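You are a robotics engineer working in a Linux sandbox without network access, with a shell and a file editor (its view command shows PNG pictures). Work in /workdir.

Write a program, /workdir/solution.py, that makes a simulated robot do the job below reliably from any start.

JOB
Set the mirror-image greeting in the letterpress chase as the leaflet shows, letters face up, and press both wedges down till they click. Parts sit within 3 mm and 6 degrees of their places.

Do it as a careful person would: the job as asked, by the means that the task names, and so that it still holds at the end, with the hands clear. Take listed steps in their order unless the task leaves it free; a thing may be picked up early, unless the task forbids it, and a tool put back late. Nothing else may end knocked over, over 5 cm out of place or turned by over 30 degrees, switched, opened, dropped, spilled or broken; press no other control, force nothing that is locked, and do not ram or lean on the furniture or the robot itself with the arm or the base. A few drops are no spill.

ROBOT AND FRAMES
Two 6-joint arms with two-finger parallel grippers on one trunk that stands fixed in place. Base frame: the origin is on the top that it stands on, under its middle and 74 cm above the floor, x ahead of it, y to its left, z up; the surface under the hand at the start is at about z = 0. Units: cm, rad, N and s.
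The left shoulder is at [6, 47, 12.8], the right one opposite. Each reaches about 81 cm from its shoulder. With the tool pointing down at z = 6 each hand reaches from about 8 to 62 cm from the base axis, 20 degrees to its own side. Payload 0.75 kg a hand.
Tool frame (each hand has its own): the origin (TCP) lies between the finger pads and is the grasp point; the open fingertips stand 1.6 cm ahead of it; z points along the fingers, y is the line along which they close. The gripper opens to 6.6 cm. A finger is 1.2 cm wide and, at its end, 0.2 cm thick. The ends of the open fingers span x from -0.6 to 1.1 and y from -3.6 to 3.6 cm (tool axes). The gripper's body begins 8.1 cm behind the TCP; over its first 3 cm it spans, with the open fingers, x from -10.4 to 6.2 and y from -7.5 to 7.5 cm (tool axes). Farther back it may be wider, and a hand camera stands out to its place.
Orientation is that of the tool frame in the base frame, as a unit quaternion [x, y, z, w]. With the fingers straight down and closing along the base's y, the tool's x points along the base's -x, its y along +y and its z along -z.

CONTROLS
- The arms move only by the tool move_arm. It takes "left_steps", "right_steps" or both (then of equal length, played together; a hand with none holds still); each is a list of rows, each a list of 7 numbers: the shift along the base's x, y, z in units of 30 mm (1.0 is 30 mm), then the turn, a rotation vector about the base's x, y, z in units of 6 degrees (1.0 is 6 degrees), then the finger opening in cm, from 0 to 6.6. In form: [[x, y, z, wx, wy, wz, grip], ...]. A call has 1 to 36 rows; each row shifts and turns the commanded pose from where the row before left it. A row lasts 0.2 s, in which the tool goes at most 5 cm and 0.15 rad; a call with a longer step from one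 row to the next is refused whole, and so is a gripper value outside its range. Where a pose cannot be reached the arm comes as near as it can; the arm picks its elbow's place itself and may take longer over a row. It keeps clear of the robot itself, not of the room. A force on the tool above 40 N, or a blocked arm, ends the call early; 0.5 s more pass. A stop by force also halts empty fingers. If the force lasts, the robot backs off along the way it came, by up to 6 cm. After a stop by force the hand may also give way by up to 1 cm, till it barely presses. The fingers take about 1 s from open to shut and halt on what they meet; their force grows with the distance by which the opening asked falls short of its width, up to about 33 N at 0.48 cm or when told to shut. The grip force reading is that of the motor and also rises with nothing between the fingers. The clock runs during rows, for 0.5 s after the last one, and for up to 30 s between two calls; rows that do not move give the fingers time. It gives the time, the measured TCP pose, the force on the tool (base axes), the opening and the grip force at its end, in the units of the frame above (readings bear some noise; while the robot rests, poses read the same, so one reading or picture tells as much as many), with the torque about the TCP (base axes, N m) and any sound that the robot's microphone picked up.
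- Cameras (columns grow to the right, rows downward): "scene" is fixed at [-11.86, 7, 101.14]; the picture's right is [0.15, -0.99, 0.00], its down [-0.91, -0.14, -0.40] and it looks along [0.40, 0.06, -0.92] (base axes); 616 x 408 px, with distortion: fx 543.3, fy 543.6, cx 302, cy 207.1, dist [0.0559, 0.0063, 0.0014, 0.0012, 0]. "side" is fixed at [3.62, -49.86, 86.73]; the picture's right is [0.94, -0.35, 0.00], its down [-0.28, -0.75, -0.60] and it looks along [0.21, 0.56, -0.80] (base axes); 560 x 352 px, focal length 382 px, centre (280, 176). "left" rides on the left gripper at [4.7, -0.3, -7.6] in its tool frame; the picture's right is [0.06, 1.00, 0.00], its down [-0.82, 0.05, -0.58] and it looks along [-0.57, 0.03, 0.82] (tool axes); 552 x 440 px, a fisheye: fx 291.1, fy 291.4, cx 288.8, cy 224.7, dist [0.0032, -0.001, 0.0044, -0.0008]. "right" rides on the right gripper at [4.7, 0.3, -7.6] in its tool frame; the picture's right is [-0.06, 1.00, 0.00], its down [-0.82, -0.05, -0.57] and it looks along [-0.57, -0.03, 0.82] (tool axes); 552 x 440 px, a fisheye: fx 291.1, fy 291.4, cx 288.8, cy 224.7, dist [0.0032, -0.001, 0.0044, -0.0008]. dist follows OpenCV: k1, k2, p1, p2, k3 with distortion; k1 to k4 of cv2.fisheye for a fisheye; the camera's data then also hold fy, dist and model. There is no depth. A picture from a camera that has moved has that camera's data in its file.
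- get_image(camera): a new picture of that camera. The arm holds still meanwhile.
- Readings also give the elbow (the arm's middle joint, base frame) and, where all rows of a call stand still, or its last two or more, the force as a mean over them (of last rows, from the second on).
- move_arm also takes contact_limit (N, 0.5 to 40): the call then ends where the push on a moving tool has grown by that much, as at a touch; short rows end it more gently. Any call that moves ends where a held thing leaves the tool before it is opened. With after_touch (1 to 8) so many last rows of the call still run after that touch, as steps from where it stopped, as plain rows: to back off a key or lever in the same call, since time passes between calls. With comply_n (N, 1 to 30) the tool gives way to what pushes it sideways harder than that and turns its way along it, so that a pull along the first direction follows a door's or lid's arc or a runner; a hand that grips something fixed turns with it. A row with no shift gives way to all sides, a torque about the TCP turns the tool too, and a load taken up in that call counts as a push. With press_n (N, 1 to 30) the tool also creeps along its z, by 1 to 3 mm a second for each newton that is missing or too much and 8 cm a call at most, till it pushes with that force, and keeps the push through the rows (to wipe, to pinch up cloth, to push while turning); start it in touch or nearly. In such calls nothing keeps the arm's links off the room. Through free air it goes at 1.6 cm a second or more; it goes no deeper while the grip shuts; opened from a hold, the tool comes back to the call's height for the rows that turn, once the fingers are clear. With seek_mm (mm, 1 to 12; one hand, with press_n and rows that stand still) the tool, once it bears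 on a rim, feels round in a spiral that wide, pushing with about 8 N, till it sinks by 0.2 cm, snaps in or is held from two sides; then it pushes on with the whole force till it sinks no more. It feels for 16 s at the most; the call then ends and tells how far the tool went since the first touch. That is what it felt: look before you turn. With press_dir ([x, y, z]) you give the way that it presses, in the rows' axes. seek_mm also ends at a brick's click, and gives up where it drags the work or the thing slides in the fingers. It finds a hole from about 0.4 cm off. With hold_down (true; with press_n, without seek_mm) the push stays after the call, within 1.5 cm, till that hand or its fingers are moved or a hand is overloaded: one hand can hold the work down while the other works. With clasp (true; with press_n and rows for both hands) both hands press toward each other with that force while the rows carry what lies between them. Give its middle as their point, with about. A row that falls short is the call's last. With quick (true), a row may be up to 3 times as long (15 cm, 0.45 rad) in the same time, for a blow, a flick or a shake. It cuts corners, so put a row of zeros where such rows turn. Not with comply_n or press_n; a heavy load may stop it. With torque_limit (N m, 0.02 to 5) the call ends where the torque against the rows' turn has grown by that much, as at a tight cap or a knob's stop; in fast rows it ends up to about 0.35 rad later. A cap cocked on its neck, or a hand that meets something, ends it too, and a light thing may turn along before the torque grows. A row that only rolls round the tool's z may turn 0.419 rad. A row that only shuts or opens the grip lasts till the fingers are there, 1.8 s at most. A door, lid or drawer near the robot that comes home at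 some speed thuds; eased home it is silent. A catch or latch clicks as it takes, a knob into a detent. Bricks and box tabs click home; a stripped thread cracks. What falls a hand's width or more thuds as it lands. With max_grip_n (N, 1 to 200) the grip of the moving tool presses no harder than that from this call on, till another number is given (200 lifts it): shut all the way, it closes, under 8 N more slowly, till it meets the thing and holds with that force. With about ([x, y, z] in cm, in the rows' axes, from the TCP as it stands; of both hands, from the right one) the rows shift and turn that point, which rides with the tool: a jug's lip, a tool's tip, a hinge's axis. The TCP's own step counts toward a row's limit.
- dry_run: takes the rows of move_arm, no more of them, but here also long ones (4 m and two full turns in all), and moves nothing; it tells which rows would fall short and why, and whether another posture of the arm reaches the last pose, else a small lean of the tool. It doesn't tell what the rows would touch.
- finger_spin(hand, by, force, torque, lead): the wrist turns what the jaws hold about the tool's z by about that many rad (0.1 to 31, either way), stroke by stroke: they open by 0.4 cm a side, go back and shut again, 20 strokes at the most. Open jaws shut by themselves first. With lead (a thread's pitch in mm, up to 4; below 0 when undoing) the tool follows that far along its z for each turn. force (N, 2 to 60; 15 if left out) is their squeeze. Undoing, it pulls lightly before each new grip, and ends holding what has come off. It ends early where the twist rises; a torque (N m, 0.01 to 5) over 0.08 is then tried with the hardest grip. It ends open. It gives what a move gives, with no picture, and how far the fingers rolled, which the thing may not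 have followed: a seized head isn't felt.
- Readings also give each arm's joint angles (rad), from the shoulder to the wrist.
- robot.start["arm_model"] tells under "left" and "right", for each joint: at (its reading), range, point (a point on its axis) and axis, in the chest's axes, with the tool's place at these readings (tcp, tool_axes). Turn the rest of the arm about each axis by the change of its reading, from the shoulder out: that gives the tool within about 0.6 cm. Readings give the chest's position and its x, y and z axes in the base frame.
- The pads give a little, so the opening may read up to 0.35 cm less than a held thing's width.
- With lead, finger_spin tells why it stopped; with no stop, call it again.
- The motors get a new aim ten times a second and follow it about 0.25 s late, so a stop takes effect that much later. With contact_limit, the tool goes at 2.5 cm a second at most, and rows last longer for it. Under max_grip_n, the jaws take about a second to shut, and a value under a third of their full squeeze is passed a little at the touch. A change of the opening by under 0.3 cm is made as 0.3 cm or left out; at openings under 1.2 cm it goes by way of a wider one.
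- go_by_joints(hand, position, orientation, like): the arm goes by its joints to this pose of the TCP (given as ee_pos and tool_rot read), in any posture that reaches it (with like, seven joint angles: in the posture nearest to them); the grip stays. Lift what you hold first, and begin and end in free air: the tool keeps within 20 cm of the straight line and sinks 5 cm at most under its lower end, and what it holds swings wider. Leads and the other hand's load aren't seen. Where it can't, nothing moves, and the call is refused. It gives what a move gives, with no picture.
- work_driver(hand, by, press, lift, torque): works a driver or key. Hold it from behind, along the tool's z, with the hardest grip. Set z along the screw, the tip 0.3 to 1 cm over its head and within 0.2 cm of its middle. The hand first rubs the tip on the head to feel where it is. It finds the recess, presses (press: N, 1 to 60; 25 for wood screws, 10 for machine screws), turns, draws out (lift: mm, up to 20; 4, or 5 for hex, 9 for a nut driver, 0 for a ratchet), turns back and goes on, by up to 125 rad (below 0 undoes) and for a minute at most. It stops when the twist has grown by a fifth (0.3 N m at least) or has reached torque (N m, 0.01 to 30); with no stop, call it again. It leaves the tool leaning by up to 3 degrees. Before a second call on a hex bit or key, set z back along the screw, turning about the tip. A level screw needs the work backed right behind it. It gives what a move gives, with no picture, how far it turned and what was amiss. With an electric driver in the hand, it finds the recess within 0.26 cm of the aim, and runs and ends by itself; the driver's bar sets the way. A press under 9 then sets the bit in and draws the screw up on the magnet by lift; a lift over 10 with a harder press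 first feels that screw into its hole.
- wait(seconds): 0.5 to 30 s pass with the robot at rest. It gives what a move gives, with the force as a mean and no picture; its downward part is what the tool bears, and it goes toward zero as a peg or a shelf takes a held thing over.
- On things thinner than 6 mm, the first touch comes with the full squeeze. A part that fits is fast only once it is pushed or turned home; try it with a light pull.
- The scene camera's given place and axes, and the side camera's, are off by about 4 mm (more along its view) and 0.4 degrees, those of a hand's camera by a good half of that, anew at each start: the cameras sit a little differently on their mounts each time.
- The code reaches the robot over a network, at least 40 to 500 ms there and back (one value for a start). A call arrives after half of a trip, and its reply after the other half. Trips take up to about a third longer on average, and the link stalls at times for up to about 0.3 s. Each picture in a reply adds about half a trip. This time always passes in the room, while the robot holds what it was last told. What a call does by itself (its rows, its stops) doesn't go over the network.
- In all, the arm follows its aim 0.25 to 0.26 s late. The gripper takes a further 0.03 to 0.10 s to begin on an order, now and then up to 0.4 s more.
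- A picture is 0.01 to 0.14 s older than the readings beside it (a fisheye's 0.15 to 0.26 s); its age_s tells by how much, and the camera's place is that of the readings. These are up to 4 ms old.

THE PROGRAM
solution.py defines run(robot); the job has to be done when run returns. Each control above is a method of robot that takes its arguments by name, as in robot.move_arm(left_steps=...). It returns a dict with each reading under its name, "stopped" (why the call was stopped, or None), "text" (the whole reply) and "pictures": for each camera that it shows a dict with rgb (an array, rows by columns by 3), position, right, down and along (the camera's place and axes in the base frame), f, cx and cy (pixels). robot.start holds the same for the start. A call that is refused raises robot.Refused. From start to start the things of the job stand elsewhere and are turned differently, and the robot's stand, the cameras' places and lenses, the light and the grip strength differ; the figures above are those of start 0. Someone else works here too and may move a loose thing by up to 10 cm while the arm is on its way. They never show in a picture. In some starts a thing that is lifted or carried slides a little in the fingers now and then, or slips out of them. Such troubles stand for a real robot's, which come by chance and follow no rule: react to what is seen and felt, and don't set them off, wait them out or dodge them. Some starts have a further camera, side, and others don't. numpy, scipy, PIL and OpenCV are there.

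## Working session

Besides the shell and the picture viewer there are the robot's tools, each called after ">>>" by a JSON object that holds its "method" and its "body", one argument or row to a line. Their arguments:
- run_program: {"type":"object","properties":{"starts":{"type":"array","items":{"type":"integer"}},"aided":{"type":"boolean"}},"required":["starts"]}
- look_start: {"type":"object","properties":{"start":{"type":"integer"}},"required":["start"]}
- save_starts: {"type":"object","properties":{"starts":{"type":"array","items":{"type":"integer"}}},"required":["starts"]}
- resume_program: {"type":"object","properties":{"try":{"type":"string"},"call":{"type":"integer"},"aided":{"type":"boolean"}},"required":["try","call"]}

Start 0 reads:
time_s: 0.0
left_ee_pos: [35.91, 28.09, 21.32]
left_tool_rot: [0.001, 1.0, 0.004, -0.006]
left_contact_force: [-0.5, -0.1, 0.0]
left_ft_torque: [0.0, -0.03, -0.01]
left_grip_width: 6.59
left_gripper_force: 0.1
left_joint angles: [0.565, -0.009, 0.0, 1.632, 0.0, 1.534, 0.562]
left_elbow: [10.8, 43.9, 42.9]
right_ee_pos: [34.84, -5.42, 21.08]
right_tool_rot: [-0.003, 1.0, -0.008, -0.005]
right_contact_force: [1.0, 0.6, -0.3]
right_ft_torque: [-0.04, 0.06, 0.01]
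right_grip_width: 6.59
right_gripper_force: 0.1
right_joint angles: [0.963, 0.595, 0.0, 0.749, 0.002, 1.817, 0.958]
right_elbow: [18.4, -29.12, 34.29]
chest position: [0.02, -0.0, 12.81]
chest axes: [[1.0, 0.0, 0.0], [0.0, 1.0, 0.0], [0.0, 0.0, 1.0]]
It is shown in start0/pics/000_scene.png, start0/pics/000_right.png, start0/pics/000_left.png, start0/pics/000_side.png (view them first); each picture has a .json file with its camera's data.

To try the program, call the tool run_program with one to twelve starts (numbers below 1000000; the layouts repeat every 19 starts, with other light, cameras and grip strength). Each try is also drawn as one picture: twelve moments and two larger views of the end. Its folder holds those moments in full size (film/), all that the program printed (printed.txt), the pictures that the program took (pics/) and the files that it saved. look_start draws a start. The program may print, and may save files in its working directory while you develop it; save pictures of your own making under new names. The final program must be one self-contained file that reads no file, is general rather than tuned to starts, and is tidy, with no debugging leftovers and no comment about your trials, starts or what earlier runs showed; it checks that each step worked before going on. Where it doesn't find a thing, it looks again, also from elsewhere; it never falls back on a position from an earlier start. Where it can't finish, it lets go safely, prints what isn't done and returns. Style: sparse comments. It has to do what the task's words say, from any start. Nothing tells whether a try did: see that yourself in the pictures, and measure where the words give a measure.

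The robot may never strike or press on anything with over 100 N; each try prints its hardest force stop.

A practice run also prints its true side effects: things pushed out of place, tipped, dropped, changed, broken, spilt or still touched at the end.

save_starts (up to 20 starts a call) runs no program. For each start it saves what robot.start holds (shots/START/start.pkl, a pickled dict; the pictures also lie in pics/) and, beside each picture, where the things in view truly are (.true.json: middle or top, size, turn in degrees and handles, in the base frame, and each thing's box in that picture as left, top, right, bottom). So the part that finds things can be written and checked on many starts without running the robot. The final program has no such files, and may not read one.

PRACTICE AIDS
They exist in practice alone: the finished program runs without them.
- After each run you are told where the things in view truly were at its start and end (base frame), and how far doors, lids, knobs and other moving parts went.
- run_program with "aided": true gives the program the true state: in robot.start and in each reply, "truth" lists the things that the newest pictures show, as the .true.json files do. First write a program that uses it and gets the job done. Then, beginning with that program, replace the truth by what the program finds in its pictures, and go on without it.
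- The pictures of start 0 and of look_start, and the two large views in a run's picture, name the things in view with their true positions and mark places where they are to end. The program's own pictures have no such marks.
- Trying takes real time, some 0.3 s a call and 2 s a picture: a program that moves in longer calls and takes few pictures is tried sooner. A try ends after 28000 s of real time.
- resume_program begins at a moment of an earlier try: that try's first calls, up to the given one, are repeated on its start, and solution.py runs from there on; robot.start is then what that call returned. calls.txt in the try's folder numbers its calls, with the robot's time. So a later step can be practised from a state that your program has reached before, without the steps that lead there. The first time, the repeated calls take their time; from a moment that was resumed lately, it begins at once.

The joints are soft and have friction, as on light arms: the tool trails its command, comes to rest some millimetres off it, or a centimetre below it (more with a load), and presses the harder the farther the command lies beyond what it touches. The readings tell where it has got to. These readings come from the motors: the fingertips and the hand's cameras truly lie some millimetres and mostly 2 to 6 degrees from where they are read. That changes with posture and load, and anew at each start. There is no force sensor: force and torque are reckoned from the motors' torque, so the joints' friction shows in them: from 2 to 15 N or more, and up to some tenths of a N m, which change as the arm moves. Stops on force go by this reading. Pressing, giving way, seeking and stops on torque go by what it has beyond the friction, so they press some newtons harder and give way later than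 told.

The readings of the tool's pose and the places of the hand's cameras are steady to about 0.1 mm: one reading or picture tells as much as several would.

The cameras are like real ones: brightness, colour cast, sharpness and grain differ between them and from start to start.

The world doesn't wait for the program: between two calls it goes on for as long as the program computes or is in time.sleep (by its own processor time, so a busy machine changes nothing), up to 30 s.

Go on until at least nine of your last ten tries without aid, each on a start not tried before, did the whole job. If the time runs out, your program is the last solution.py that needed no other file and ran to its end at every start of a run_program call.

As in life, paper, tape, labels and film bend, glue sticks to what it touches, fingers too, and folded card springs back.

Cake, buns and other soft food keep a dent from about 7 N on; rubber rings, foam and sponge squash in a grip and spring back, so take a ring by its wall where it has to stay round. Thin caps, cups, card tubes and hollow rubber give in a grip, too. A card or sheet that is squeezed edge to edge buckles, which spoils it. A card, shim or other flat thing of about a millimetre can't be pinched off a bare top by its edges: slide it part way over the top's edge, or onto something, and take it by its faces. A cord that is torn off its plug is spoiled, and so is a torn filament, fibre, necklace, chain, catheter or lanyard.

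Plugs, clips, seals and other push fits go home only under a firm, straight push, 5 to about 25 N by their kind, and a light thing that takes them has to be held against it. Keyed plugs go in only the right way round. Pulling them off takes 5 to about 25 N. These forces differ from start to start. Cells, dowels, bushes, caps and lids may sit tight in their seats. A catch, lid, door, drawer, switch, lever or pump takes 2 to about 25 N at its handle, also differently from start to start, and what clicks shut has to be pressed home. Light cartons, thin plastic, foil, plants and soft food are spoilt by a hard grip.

```bash
cd /workdir; ls -laR . | head -50; for f in start0/pics/*.json; do echo $f; cat $f; echo; done; nproc; python3 -V; pip list 2>/dev/null
```

```text
.:
total 16
drwxr-xr-x  4 agent agent 4096 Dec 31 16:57 .
drwxr-xr-x 22 root  root  4096 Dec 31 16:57 ..
drwxr-xr-x  2 agent agent 4096 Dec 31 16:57 pics
drwxr-xr-x  3 agent agent 4096 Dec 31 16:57 start0

./pics:
total 8
drwxr-xr-x 2 agent agent 4096 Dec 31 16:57 .
drwxr-xr-x 4 agent agent 4096 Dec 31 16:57 ..

./start0:
total 12
drwxr-xr-x 3 agent agent 4096 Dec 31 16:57 .
drwxr-xr-x 4 agent agent 4096 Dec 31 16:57 ..
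drwxr-xr-x 2 agent agent 4096 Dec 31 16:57 pics

./start0/pics:
total 1316
drwxr-xr-x 2 agent agent   4096 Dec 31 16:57 .
drwxr-xr-x 3 agent agent   4096 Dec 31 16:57 ..
-rw-r--r-- 1 agent agent    267 Jan  1  1970 000_left.json
-rw-r--r-- 1 agent agent 326096 Jan  1  1970 000_left.png
-rw-r--r-- 1 agent agent    273 Jan  1  1970 000_right.json
-rw-r--r-- 1 agent agent 355961 Jan  1  1970 000_right.png
-rw-r--r-- 1 agent agent    271 Jan  1  1970 000_scene.json
-rw-r--r-- 1 agent agent 355952 Jan  1  1970 000_scene.png
-rw-r--r-- 1 agent agent    193 Jan  1  1970 000_side.json
-rw-r--r-- 1 agent agent 278775 Jan  1  1970 000_side.png
start0/pics/000_left.json
{"position": [31.3, 27.7, 28.97], "right": [-0.0568, 0.9984, 0.0096], "down": [0.8231, 0.0414, 0.5664], "along": [0.5651, 0.04, -0.8241], "f": 291.1, "cx": 288.8, "cy": 224.7, "fy": 291.4, "dist": [0.0032, -0.001, 0.0044, -0.0008], "model": "fisheye", "age_s": 0.208}
start0/pics/000_right.json
{"position": [30.21, -4.95, 28.74], "right": [0.0559, 0.9983, -0.0157], "down": [0.8226, -0.0372, 0.5674], "along": [0.5658, -0.0446, -0.8233], "f": 291.1, "cx": 288.8, "cy": 224.7, "fy": 291.4, "dist": [0.0032, -0.001, 0.0044, -0.0008], "model": "fisheye", "age_s": 0.261}
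start0/pics/000_scene.json
{"position": [-11.86, 7.0, 101.14], "right": [0.1474, -0.9891, 0.0], "down": [-0.9057, -0.135, -0.4018], "along": [0.3975, 0.0592, -0.9157], "f": 543.3, "cx": 302.0, "cy": 207.1, "fy": 543.6, "dist": [0.0559, 0.0063, 0.0014, 0.0012, 0], "model": "radial", "age_s": 0.114}
start0/pics/000_side.json
{"position": [3.62, -49.86, 86.73], "right": [0.9366, -0.3505, 0.0], "down": [-0.281, -0.7509, -0.5977], "along": [0.2095, 0.5598, -0.8017], "f": 381.7, "cx": 280.0, "cy": 176.0, "age_s": 0.11}
2
Python 3.13.15
```

View /workdir/start0/pics/000_scene.png

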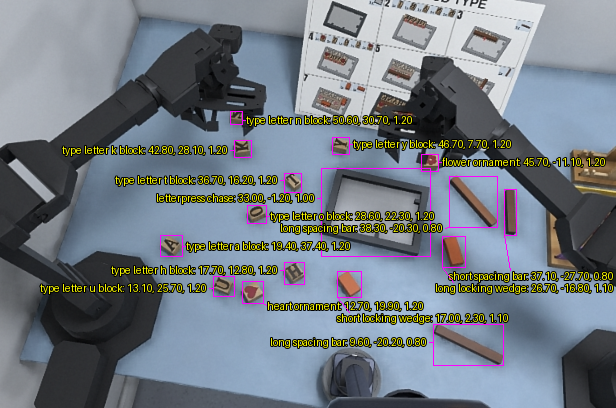

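View /workdir/start0/pics/000_right.png

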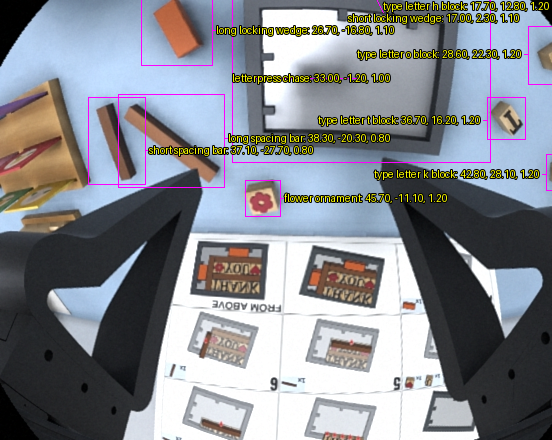

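View /workdir/start0/pics/000_left.png

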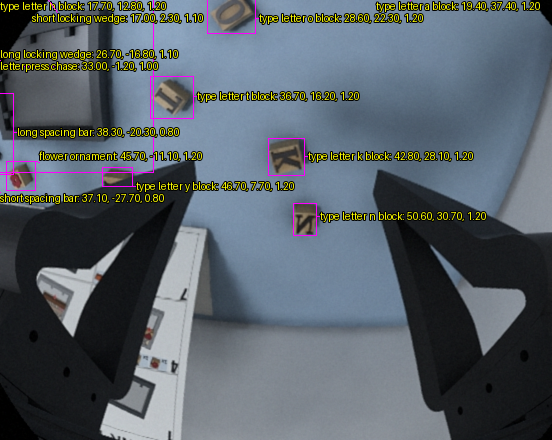

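View /workdir/start0/pics/000_side.png

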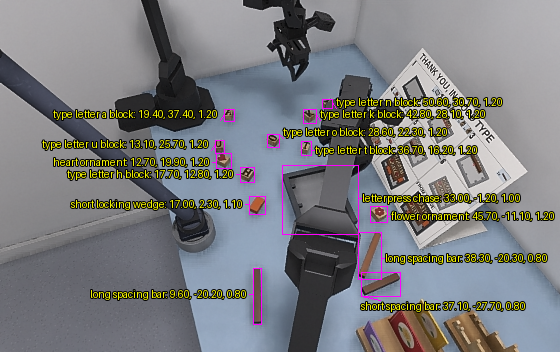

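>>> {"method": "save_starts", "body": {
  "starts": [0,1,2,3,4,5,6,7,8,9,10,11,12,13,14,15,16,17,18]
}}

```text
shots/0: start.pkl, pics/000_scene.true.json, pics/000_right.true.json, pics/000_left.true.json, pics/000_side.true.json
shots/1: start.pkl, pics/000_scene.true.json, pics/000_right.true.json, pics/000_left.true.json, pics/000_side.true.json
shots/2: start.pkl, pics/000_scene.true.json, pics/000_right.true.json, pics/000_left.true.json, pics/000_side.true.json
shots/3: start.pkl, pics/000_scene.true.json, pics/000_right.true.json, pics/000_left.true.json, pics/000_side.true.json
shots/4: start.pkl, pics/000_scene.true.json, pics/000_right.true.json, pics/000_left.true.json, pics/000_side.true.json
shots/5: start.pkl, pics/000_scene.true.json, pics/000_right.true.json, pics/000_left.true.json, pics/000_side.true.json
shots/6: start.pkl, pics/000_scene.true.json, pics/000_right.true.json, pics/000_left.true.json, pics/000_side.true.json
shots/7: start.pkl, pics/000_scene.true.json, pics/000_right.true.json, pics/000_left.true.json, pics/000_side.true.json
shots/8: start.pkl, pics/000_scene.true.json, pics/000_right.true.json, pics/000_left.true.json, pics/000_side.true.json
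shots/9: start.pkl, pics/000_scene.true.json, pics/000_right.true.json, pics/000_left.true.json, pics/000_side.true.json
shots/10: start.pkl, pics/000_scene.true.json, pics/000_right.true.json, pics/000_left.true.json, pics/000_side.true.json
shots/11: start.pkl, pics/000_scene.true.json, pics/000_right.true.json, pics/000_left.true.json, pics/000_side.true.json
shots/12: start.pkl, pics/000_scene.true.json, pics/000_right.true.json, pics/000_left.true.json, pics/000_side.true.json
shots/13: start.pkl, pics/000_scene.true.json, pics/000_right.true.json, pics/000_left.true.json, pics/000_side.true.json
shots/14: start.pkl, pics/000_scene.true.json, pics/000_right.true.json, pics/000_left.true.json, pics/000_side.true.json
shots/15: start.pkl, pics/000_scene.true.json, pics/000_right.true.json, pics/000_left.true.json, pics/000_side.true.json
shots/16: start.pkl, pics/000_scene.true.json, pics/000_right.true.json, pics/000_left.true.json, pics/000_side.true.json
shots/17: start.pkl, pics/000_scene.true.json, pics/000_right.true.json, pics/000_left.true.json, pics/000_side.true.json
shots/18: start.pkl, pics/000_scene.true.json, pics/000_right.true.json, pics/000_left.true.json, pics/000_side.true.json
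```

```bash
cd /workdir; ls -R shots/0; cat shots/0/pics/000_scene.true.json; python3 -c "
import pickle
d=pickle.load(open('shots/0/start.pkl','rb'))
for k,v in d.items():
    if k=='pictures':
        for c,p in v.items(): print(c,{a:(b if a!='rgb' else b.shape) for a,b in p.items()})
    else: print(k,v)
"; python3 -c "import numpy,scipy,cv2,PIL;print(numpy.__version__,scipy.__version__,cv2.__version__,PIL.__version__)"; python3 -c "import torch"; python3 -c "import matplotlib"; python3 -c "import sklearn"; free -g; which gcc cc g++; fc-list | head
```

```text
shots/0:
pics
start.pkl

shots/0/pics:
000_left.json
000_left.png
000_left.true.json
000_right.json
000_right.png
000_right.true.json
000_scene.json
000_scene.png
000_scene.true.json
000_side.json
000_side.png
000_side.true.json
{"time_s": 0.0, "things": [{"name": "letterpress chase", "centre": [33.0, -1.2, 1.0], "size": [19.2, 14.6, 2.0], "yaw": -95.0, "tilt": 0, "foot_top_z": [0.0, 2.0], "box": [321, 168, 430, 256]}, {"name": "type letter k block", "centre": [42.8, 28.1, 1.2], "size": [2.7, 3.0, 2.3], "yaw": -162.0, "tilt": 0, "foot_top_z": [0.0, 2.3], "box": [234, 140, 251, 157]}, {"name": "type letter n block", "centre": [50.6, 30.7, 1.2], "size": [2.5, 3.0, 2.3], "yaw": 90.0, "tilt": 0, "foot_top_z": [0.0, 2.3], "box": [230, 111, 242, 124]}, {"name": "type letter a block", "centre": [19.4, 37.4, 1.2], "size": [2.4, 3.0, 2.3], "yaw": -25.0, "tilt": 0, "foot_top_z": [0.0, 2.3], "box": [160, 235, 182, 256]}, {"name": "type letter h block", "centre": [17.7, 12.8, 1.2], "size": [2.6, 3.0, 2.3], "yaw": -48.0, "tilt": 0, "foot_top_z": [0.0, 2.3], "box": [284, 262, 304, 284]}, {"name": "type letter t block", "centre": [36.7, 16.2, 1.2], "size": [2.0, 3.0, 2.3], "yaw": -40.0, "tilt": 0, "foot_top_z": [0.0, 2.3], "box":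 [284, 173, 301, 192]}, {"name": "heart ornament", "centre": [12.7, 19.9, 1.2], "size": [2.7, 3.0, 2.3], "yaw": 39.0, "tilt": 0, "foot_top_z": [0.0, 2.3], "box": [242, 281, 263, 303]}, {"name": "type letter u block", "centre": [13.1, 25.7, 1.2], "size": [2.2, 3.0, 2.3], "yaw": -13.0, "tilt": 0, "foot_top_z": [0.0, 2.3], "box": [213, 276, 234, 296]}, {"name": "type letter o block", "centre": [28.6, 22.3, 1.2], "size": [2.1, 3.0, 2.3], "yaw": -144.0, "tilt": 0, "foot_top_z": [0.0, 2.3], "box": [247, 205, 266, 223]}, {"name": "type letter y block", "centre": [46.7, 7.7, 1.2], "size": [2.2, 3.0, 2.3], "yaw": -7.0, "tilt": 0, "foot_top_z": [0.0, 2.3], "box": [332, 137, 349, 154]}, {"name": "flower ornament", "centre": [45.7, -11.1, 1.2], "size": [2.9, 3.0, 2.3], "yaw": -171.0, "tilt": 0, "foot_top_z": [0.0, 2.3], "box": [421, 154, 438, 171]}, {"name": "long spacing bar", "centre": [9.6, -20.2, 0.8], "size": [12.2, 1.6, 1.6], "yaw": -107.0, "tilt": 0, "foot_top_z": [0.0, 1.6], "box": [433, 324, 503, 365]}, {"name": "long spacing bar", "centre": [38.3, -20.3, 0.8], "size": [12.2, 1.6, 1.6], "yaw": -137.0, "tilt": 0, "foot_top_z": [0.0, 1.6], "box": [449, 176, 497, 227]}, {"name": "short spacing bar", "centre": [37.1, -27.7, 0.8], "size": [9.2, 1.6, 1.6], "yaw": -177.0, "tilt": 0, "foot_top_z": [0.0, 1.6], "box": [504, 189, 516, 235]}, {"name": "long locking wedge", "centre": [26.7, -16.8, 1.1], "size": [5.4, 2.4, 2.1], "yaw": 20.0, "tilt": 0, "foot_top_z": [0.0, 2.1], "box": [442, 236, 465, 267]}, {"name": "short locking wedge", "centre": [17.0, 2.3, 1.1], "size": [2.4, 4.2, 2.1], "yaw": -48.0, "tilt": 0, "foot_top_z": [0.0, 2.1], "box": [337, 271, 361, 297]}]}stopped None
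text time_s: 0.0
left_ee_pos: [35.91, 28.09, 21.32]
left_tool_rot: [0.001, 1.0, 0.004, -0.006]
left_contact_force: [-0.5, -0.1, 0.0]
left_ft_torque: [0.0, -0.03, -0.01]
left_grip_width: 6.59
left_gripper_force: 0.1
left_joint angles: [0.565, -0.009, 0.0, 1.632, 0.0, 1.534, 0.562]
left_elbow: [10.8, 43.9, 42.9]
right_ee_pos: [34.84, -5.42, 21.08]
right_tool_rot: [-0.003, 1.0, -0.008, -0.005]
right_contact_force: [1.0, 0.6, -0.3]
right_ft_torque: [-0.04, 0.06, 0.01]
right_grip_width: 6.59
right_gripper_force: 0.1
right_joint angles: [0.963, 0.595, 0.0, 0.749, 0.002, 1.817, 0.958]
right_elbow: [18.4, -29.12, 34.29]
chest position: [0.02, -0.0, 12.81]
chest axes: [[1.0, 0.0, 0.0], [0.0, 1.0, 0.0], [0.0, 0.0, 1.0]]
time_s 0.0
left_ee_pos [35.91, 28.09, 21.32]
left_tool_rot [0.001, 1.0, 0.004, -0.006]
left_contact_force [-0.5, -0.1, 0.0]
left_ft_torque [0.0, -0.03, -0.01]
left_grip_width 6.59
left_gripper_force 0.1
left_joint angles [0.565, -0.009, 0.0, 1.632, 0.0, 1.534, 0.562]
left_elbow [10.8, 43.9, 42.9]
right_ee_pos [34.84, -5.42, 21.08]
right_tool_rot [-0.003, 1.0, -0.008, -0.005]
right_contact_force [1.0, 0.6, -0.3]
right_ft_torque [-0.04, 0.06, 0.01]
right_grip_width 6.59
right_gripper_force 0.1
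right_joint angles [0.963, 0.595, 0.0, 0.749, 0.002, 1.817, 0.958]
right_elbow [18.4, -29.12, 34.29]
chest position [0.02, -0.0, 12.81]
chest axes [[1.0, 0.0, 0.0], [0.0, 1.0, 0.0], [0.0, 0.0, 1.0]]
scene {'position': array([-11.86,   7.  , 101.14]), 'right': array([ 0.1474, -0.9891,  0.    ]), 'down': array([-0.9057, -0.135 , -0.4018]), 'along': array([ 0.3975,  0.0592, -0.9157]), 'f': 543.3, 'cx': 302.0, 'cy': 207.1, 'fy': 543.6, 'dist': array([0.0559, 0.0063, 0.0014, 0.0012, 0.    ]), 'model': 'radial', 'age_s': 0.114, 'rgb': (408, 616, 3)}
right {'position': array([30.21, -4.95, 28.74]), 'right': array([ 0.0559,  0.9983, -0.0157]), 'down': array([ 0.8226, -0.0372,  0.5674]), 'along': array([ 0.5658, -0.0446, -0.8233]), 'f': 291.1, 'cx': 288.8, 'cy': 224.7, 'fy': 291.4, 'dist': array([ 0.0032, -0.001 ,  0.0044, -0.0008]), 'model': 'fisheye', 'age_s': 0.261, 'rgb': (440, 552, 3)}
left {'position': array([31.3 , 27.7 , 28.97]), 'right': array([-0.0568,  0.9984,  0.0096]), 'down': array([0.8231, 0.0414, 0.5664]), 'along': array([ 0.5651,  0.04  , -0.8241]), 'f': 291.1, 'cx': 288.8, 'cy': 224.7, 'fy': 291.4, 'dist': array([ 0.0032, -0.001 ,  0.0044, -0.0008]), 'model': 'fisheye', 'age_s': 0.208, 'rgb': (440, 552, 3)}
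side {'position': array([  3.62, -49.86,  86.73]), 'right': array([ 0.9366, -0.3505,  0.    ]), 'down': array([-0.281 , -0.7509, -0.5977]), 'along': array([ 0.2095,  0.5598, -0.8017]), 'f': 381.7, 'cx': 280.0, 'cy': 176.0, 'age_s': 0.11, 'rgb': (352, 560, 3)}
arm_model {'left': {'at': [0.56479, -0.0082, 0.0, 1.63118, -0.00087, 1.5338, 0.56235], 'range': [[-3.05433, 3.05433], [-1.81514, 1.22173], [0.0, 0.0], [0.03491, 3.10669], [-3.05433, 3.05433], [-1.8326, 2.19911], [-3.05433, 3.05433]], 'point': [[6.0, 47.0, -4.8], [6.0, 47.0, 0.0], [6.0, 47.0, 0.0], [10.82, 43.94, 30.05], [27.69, 33.25, 29.01], [36.13, 27.91, 28.49], [36.0, 28.0, 18.02]], 'axis': [[0.0, 0.0, -1.0], [0.5352, 0.8447, 0.0], [0.0, 0.0, 0.0], [0.5352, 0.8447, 0.0], [-0.8436, 0.5345, 0.0521], [0.5353, 0.8447, 0.0008], [0.0123, -0.0087, 0.9999]], 'slides': [False, False, False, False, False, False, False], 'tcp': [35.89, 28.08, 8.52], 'tool_axes': [[-0.9999, 0.0017, 0.0115], [0.0018, 1.0, 0.0087], [-0.0115, 0.0087, -0.9999]]}, 'right': {'at': [0.96412, 0.59498, 0.0, 0.7491, 0.00087, 1.81636, 0.95871], 'range': [[-3.05433, 3.05433], [-1.81514, 1.22173], [0.0, 0.0], [0.03491, 3.10669], [-3.05433, 3.05433], [-1.8326, 2.19911], [-3.05433, 3.05433]], 'point': [[6.0, -47.0, -4.8], [6.0, -47.0, 0.0], [6.0, -47.0, 0.0], [18.4, -29.13, 21.51], [29.51, -13.12, 26.0], [35.06, -5.12, 28.25], [34.94, -5.27, 17.78]], 'axis': [[0.0, 0.0, 1.0], [-0.8216, 0.5701, 0.0], [0.0, 0.0, 0.0], [-0.8216, 0.5701, 0.0], [0.5555, 0.8006, 0.2247], [-0.8217, 0.5699, 0.0009], [-0.0115, -0.015, -0.9998]], 'slides': [False, False, False, False, False, False, False], 'tcp': [34.84, -5.41, 8.28], 'tool_axes': [[-0.9999, -0.0048, 0.0108], [-0.005, 0.9999, -0.0149], [-0.0107, -0.015, -0.9998]]}}
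2.3.5 1.16.1 4.12.0 12.3.0
               total        used        free      shared  buff/cache   available
Mem:               3           0           3           0           0           3
Swap:              0           0           0Traceback (most recent call last):
  File "<string>", line 1, in <module>
    import torch
ModuleNotFoundError: No module named 'torch'
Traceback (most recent call last):
  File "<string>", line 1, in <module>
    import matplotlib
ModuleNotFoundError: No module named 'matplotlib'
Traceback (most recent call last):
  File "<string>", line 1, in <module>
    import sklearn
ModuleNotFoundError: No module named 'sklearn'
which: no gcc in (/usr/local/sbin:/usr/local/bin:/usr/sbin:/usr/bin:/sbin:/bin)
which: no cc in (/usr/local/sbin:/usr/local/bin:/usr/sbin:/usr/bin:/sbin:/bin)
which: no g++ in (/usr/local/sbin:/usr/local/bin:/usr/sbin:/usr/bin:/sbin:/bin)
bash: fc-list: command not found
```

```bash
cd /workdir; mkdir -p tmp; cat > tools_mont.py <<'E'
import cv2, numpy as np, sys
def mont(ims, cols, scale=1.0):
    ims=[cv2.resize(i,None,fx=scale,fy=scale,interpolation=cv2.INTER_CUBIC if scale>1 else cv2.INTER_AREA) for i in ims]
    h=max(i.shape[0] for i in ims); w=max(i.shape[1] for i in ims)
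    rows=(len(ims)+cols-1)//cols
    out=np.zeros((rows*h,cols*w,3),np.uint8)
    for k,i in enumerate(ims):
        if i.ndim==2: i=np.dstack([i]*3)
        out[(k//cols)*h:(k//cols)*h+i.shape[0],(k%cols)*w:(k%cols)*w+i.shape[1]]=i
    return out
E
python3 -c "
from tools_mont import *
for j,r in enumerate([range(0,6),range(6,12),range(12,19)]):
    cv2.imwrite(f'tmp/m{j}.png',mont([cv2.imread(f'shots/{i}/pics/000_scene.png') for i in r],3))
cv2.imwrite('tmp/r0.png',mont([cv2.imread(f'shots/0/pics/000_right.png')],1,2.5))
cv2.imwrite('tmp/s0.png',mont([cv2.imread(f'shots/0/pics/000_scene.png')],1,2.5))
"
```

```text
(no output)
```

View /workdir/tmp/m0.png

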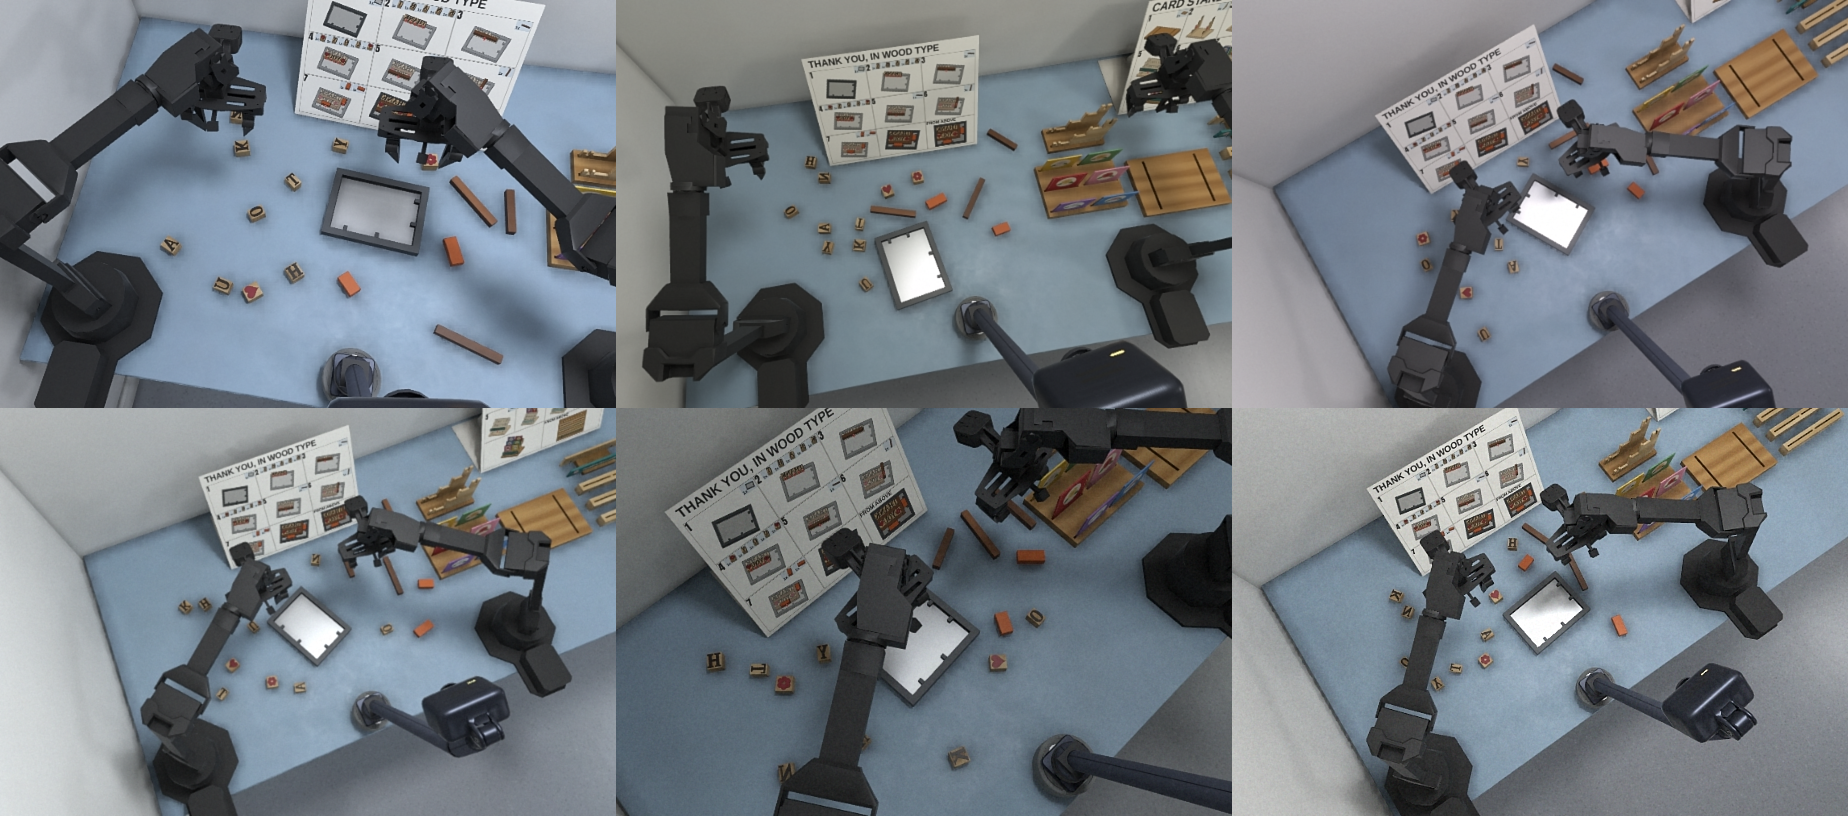

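View /workdir/tmp/r0.png

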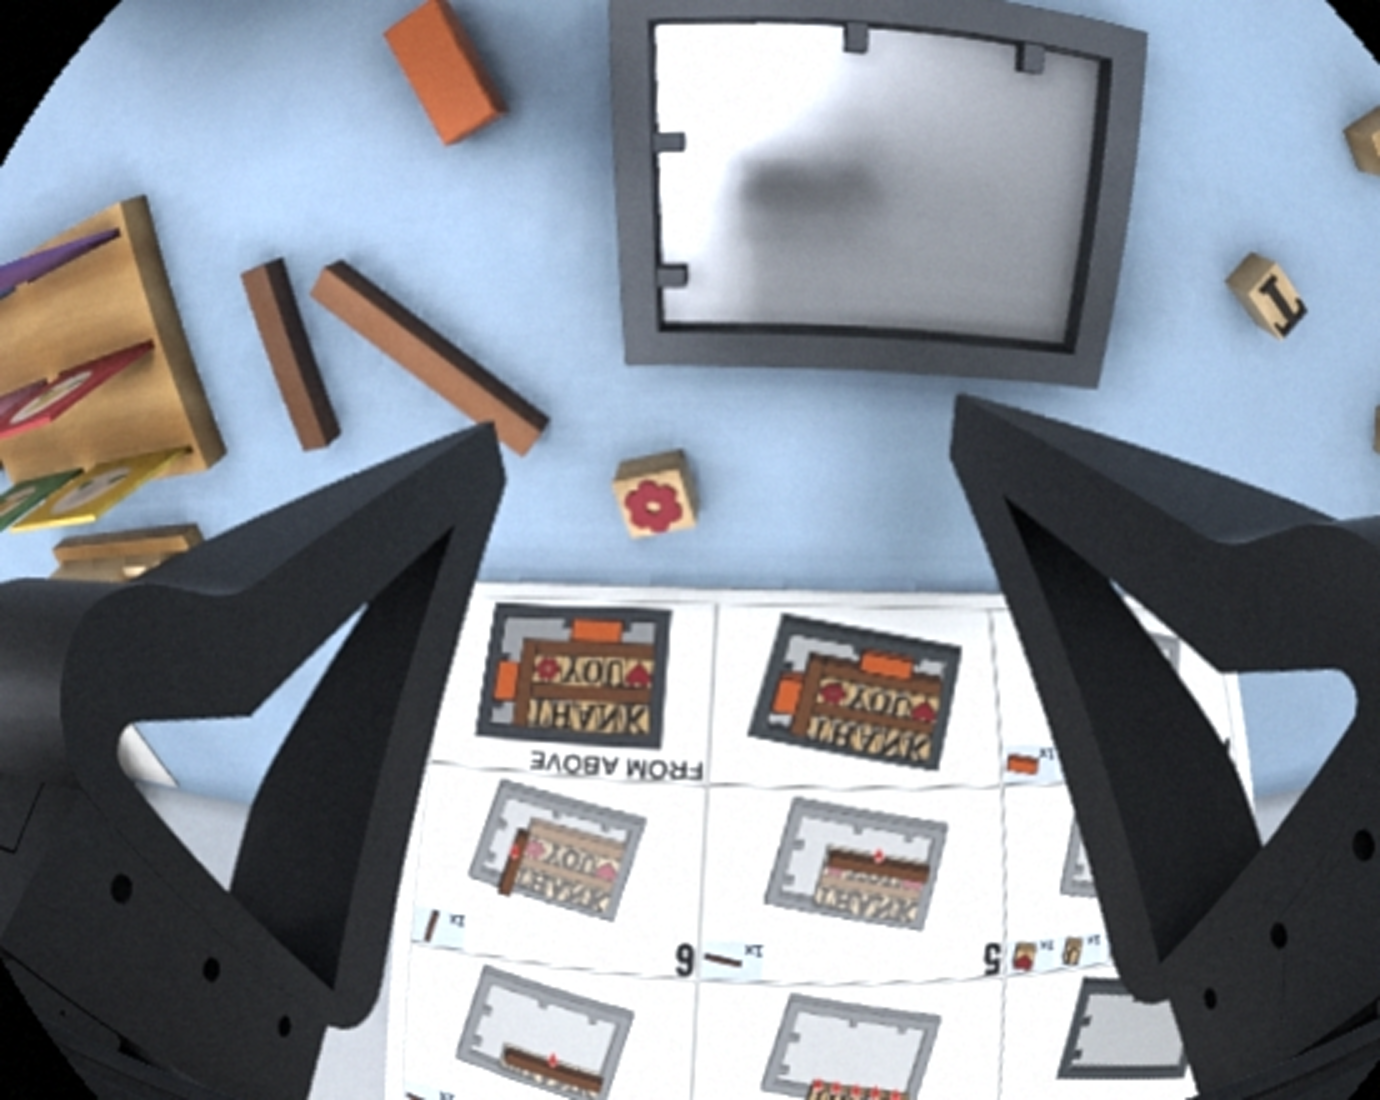

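View /workdir/tmp/s0.png

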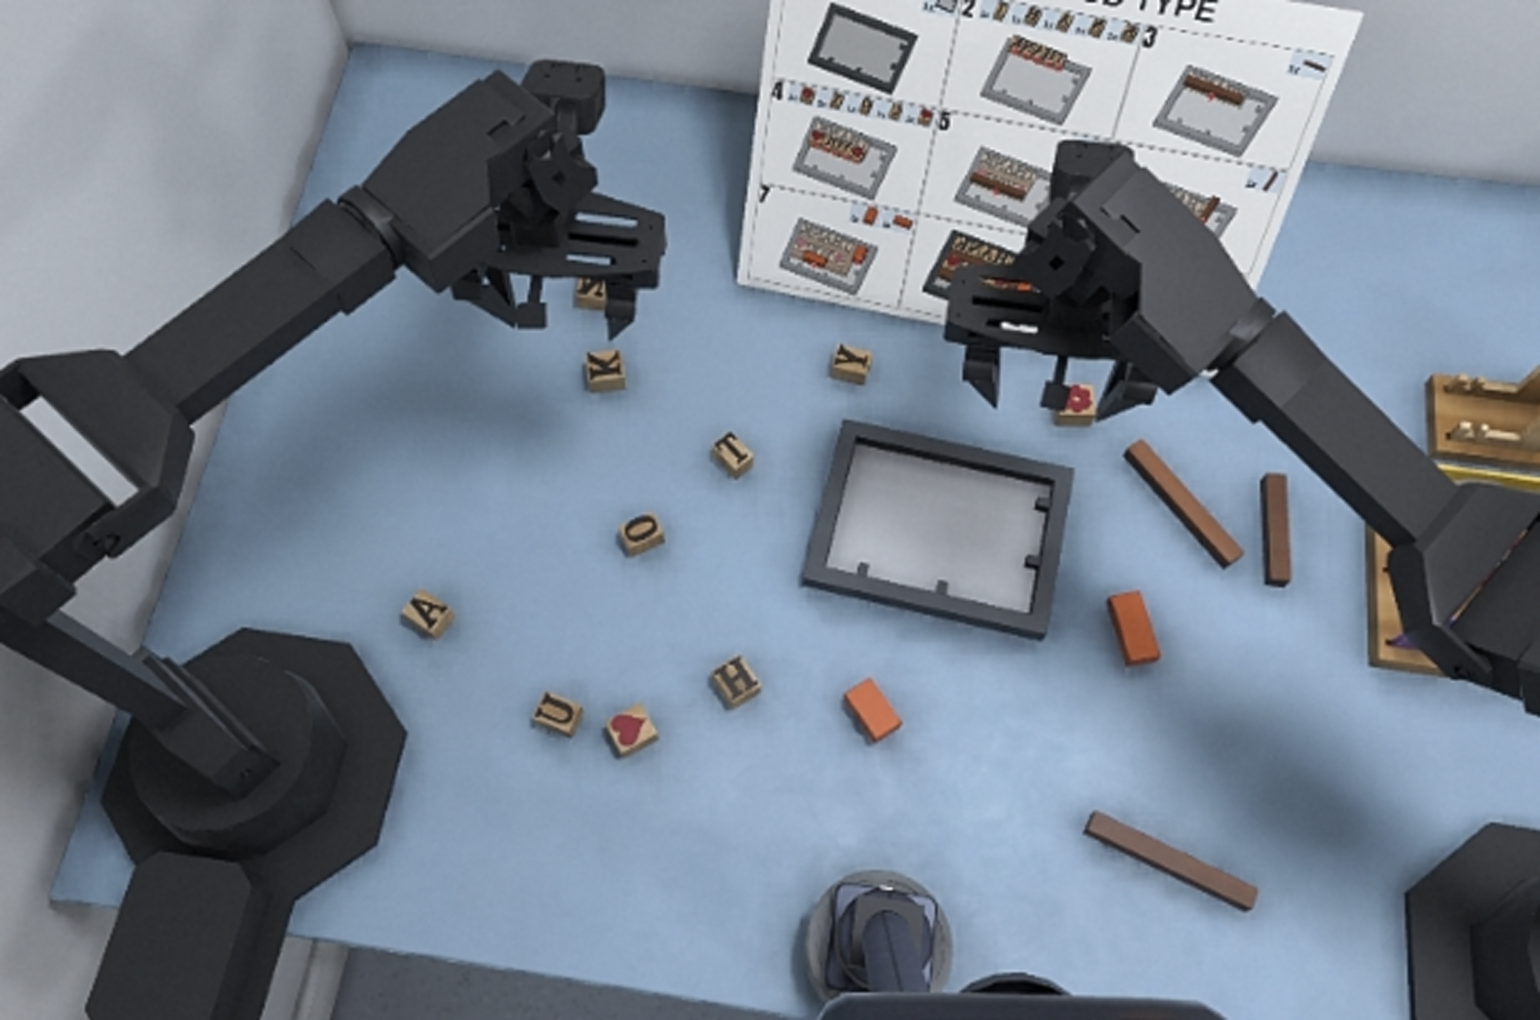

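View /workdir/tmp/m1.png

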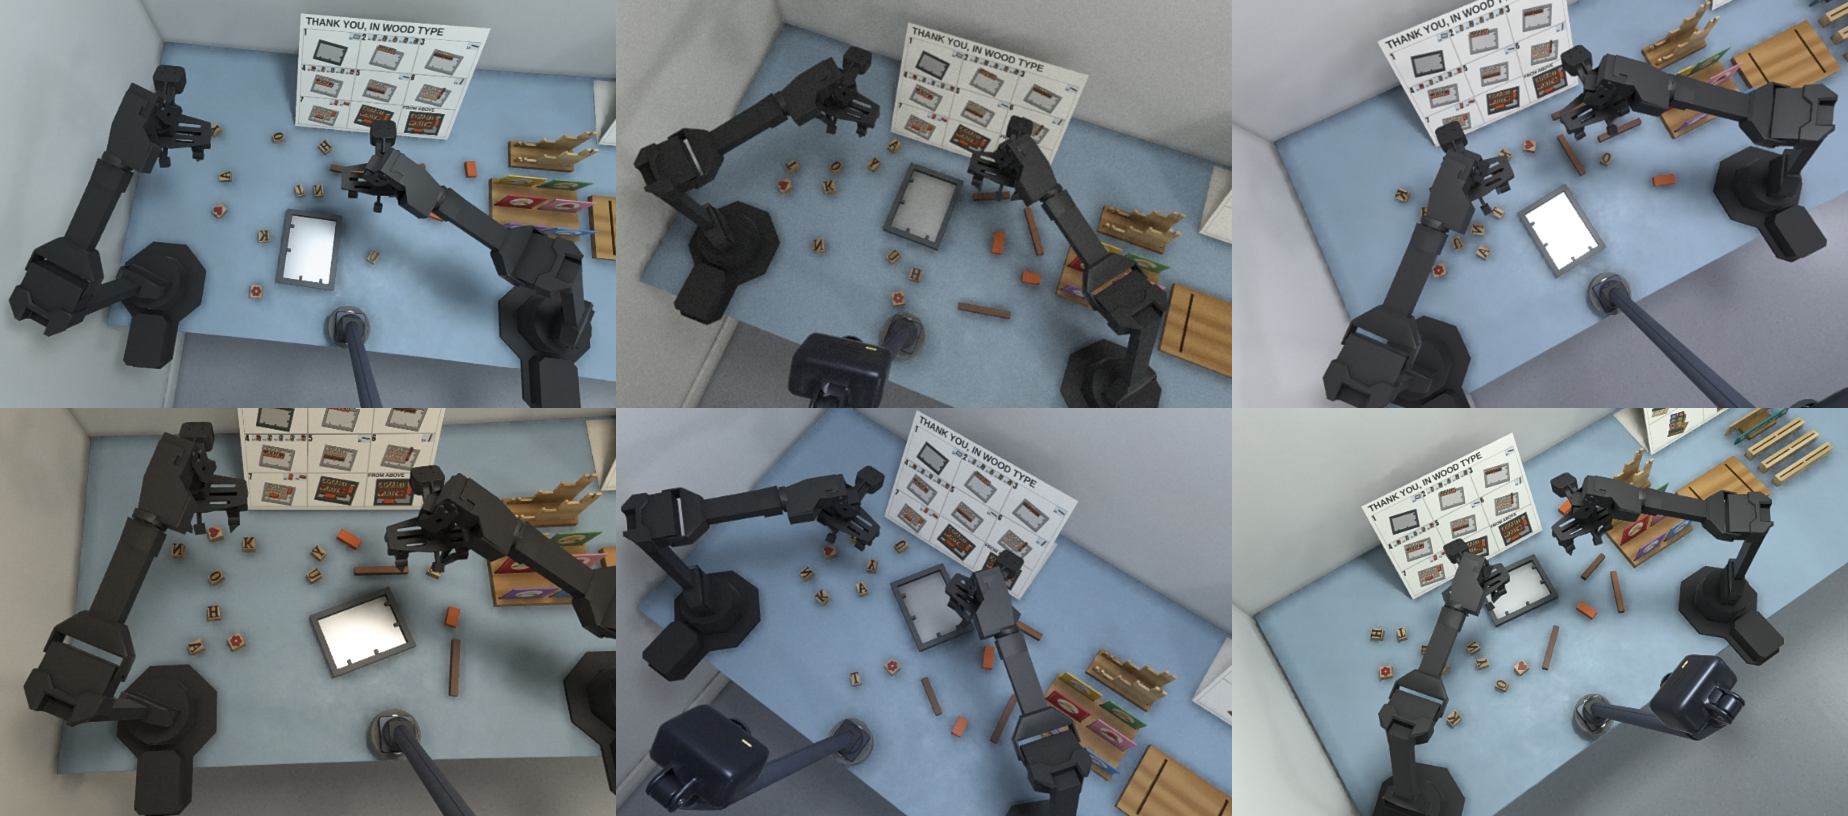

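View /workdir/tmp/m2.png

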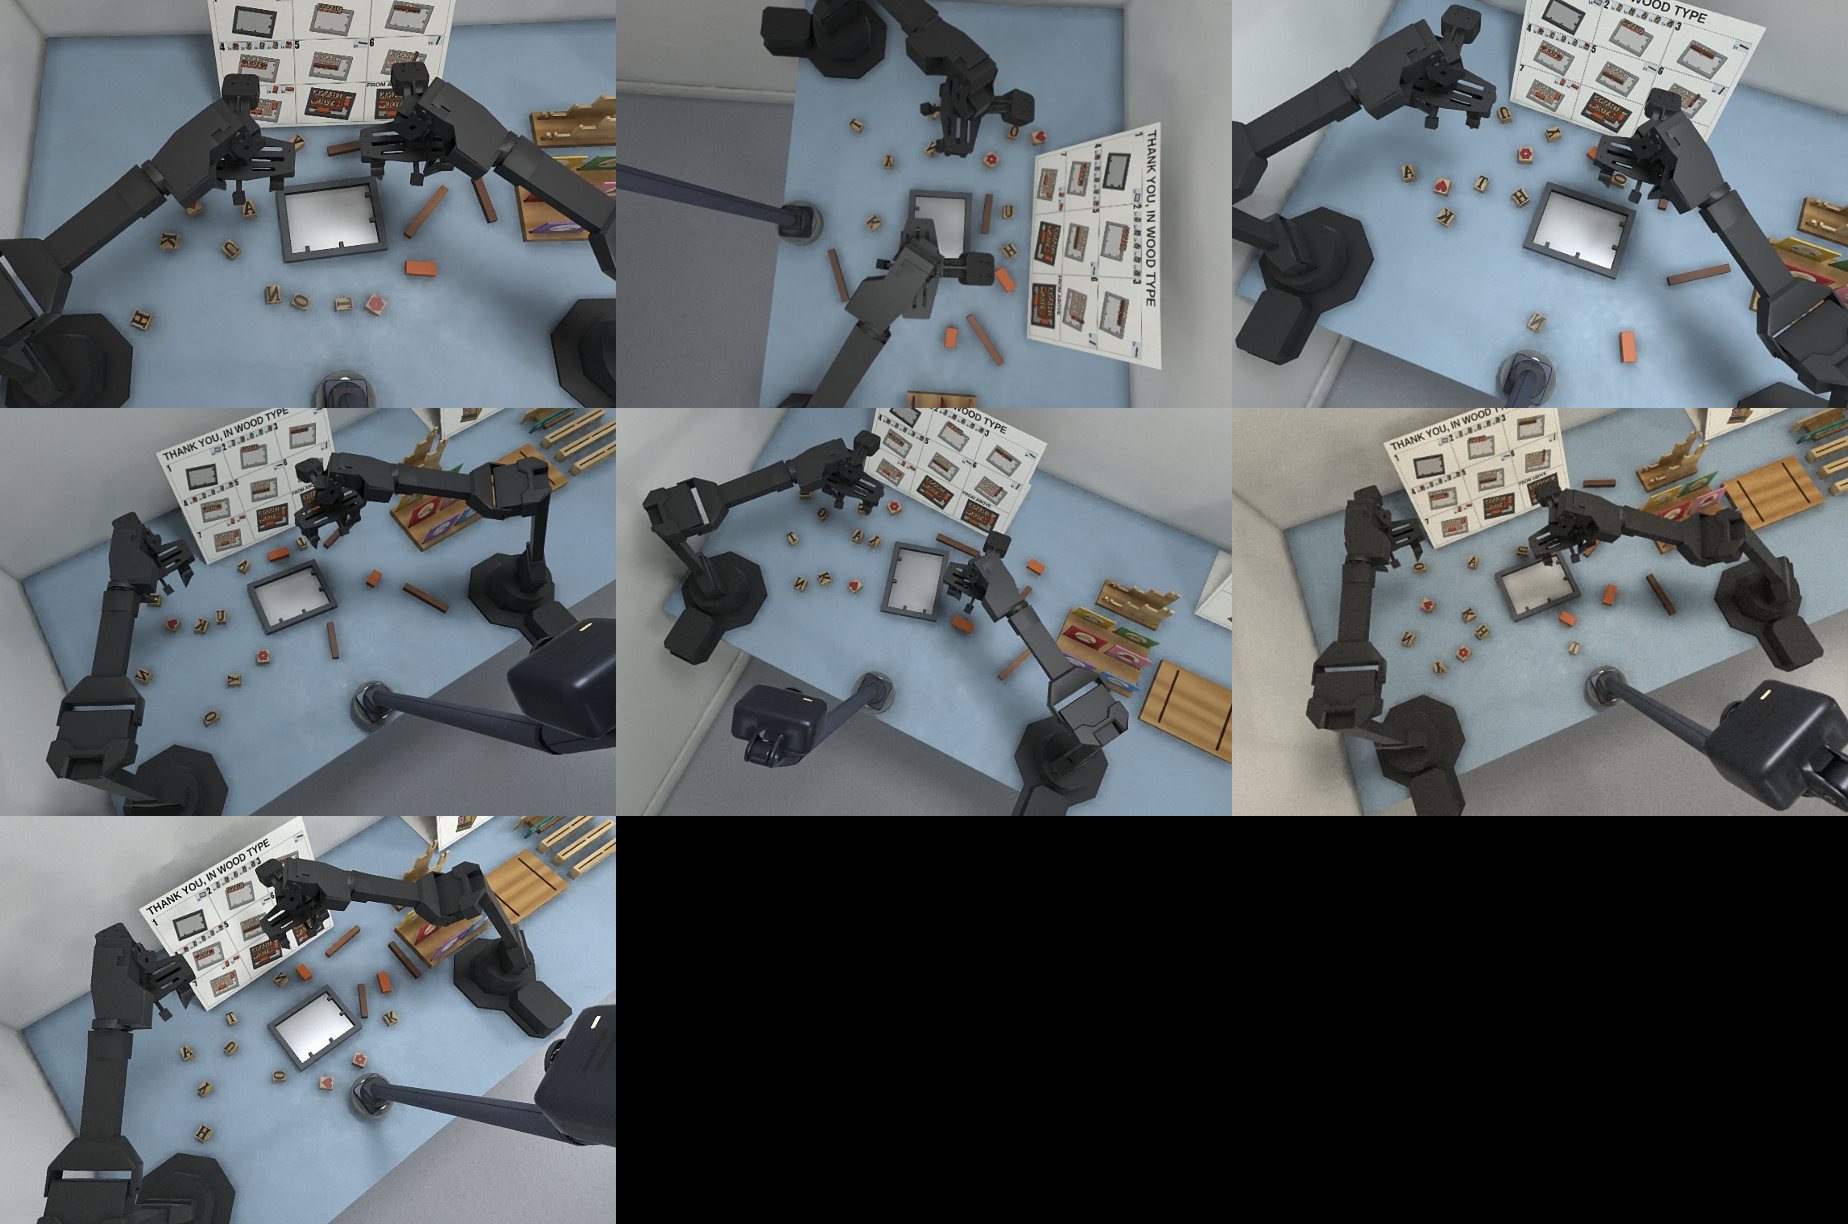

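```bash
cd /workdir; python3 -c "
import json,pickle,glob
for i in range(19):
    d=pickle.load(open(f'shots/{i}/start.pkl','rb'))
    th={}
    for f in glob.glob(f'shots/{i}/pics/*.true.json'):
        for t in json.load(open(f))['things']:
            th[(t['name'],tuple(t['centre']))]=t
    print(i,len(th),d['left_ee_pos'],d['right_ee_pos'],d['chest position'],d['arm_model']['left']['point'][1],d['scene']['position'],d['scene']['f'],d['scene']['rgb'].shape,d['left']['f'],d['left']['rgb'].shape,'side' in d)
    print('   ',' '.join(f\"{t['name'].replace('type letter ','').replace(' block','').replace('letterpress ','').replace(' ornament','').replace(' spacing ','').replace(' locking ','')}:{t['centre'][0]:.0f},{t['centre'][1]:.0f},{t['yaw']:.0f}\"+('' if t['tilt']==0 else '!TILT') for k,t in sorted(th.items())))
print({t['name']:t['size'] for t in th.values()})
"
```

```text
Traceback (most recent call last):
  File "<string>", line 9, in <module>
    print(i,len(th),d['left_ee_pos'],d['right_ee_pos'],d['chest position'],d['arm_model']['left']['point'][1],d['scene']['position'],d['scene']['f'],d['scene']['rgb'].shape,d['left']['f'],d['left']['rgb'].shape,'side' in d)
                                                                                                              ~^^^^^^^^^
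KeyError: 'scene'
```

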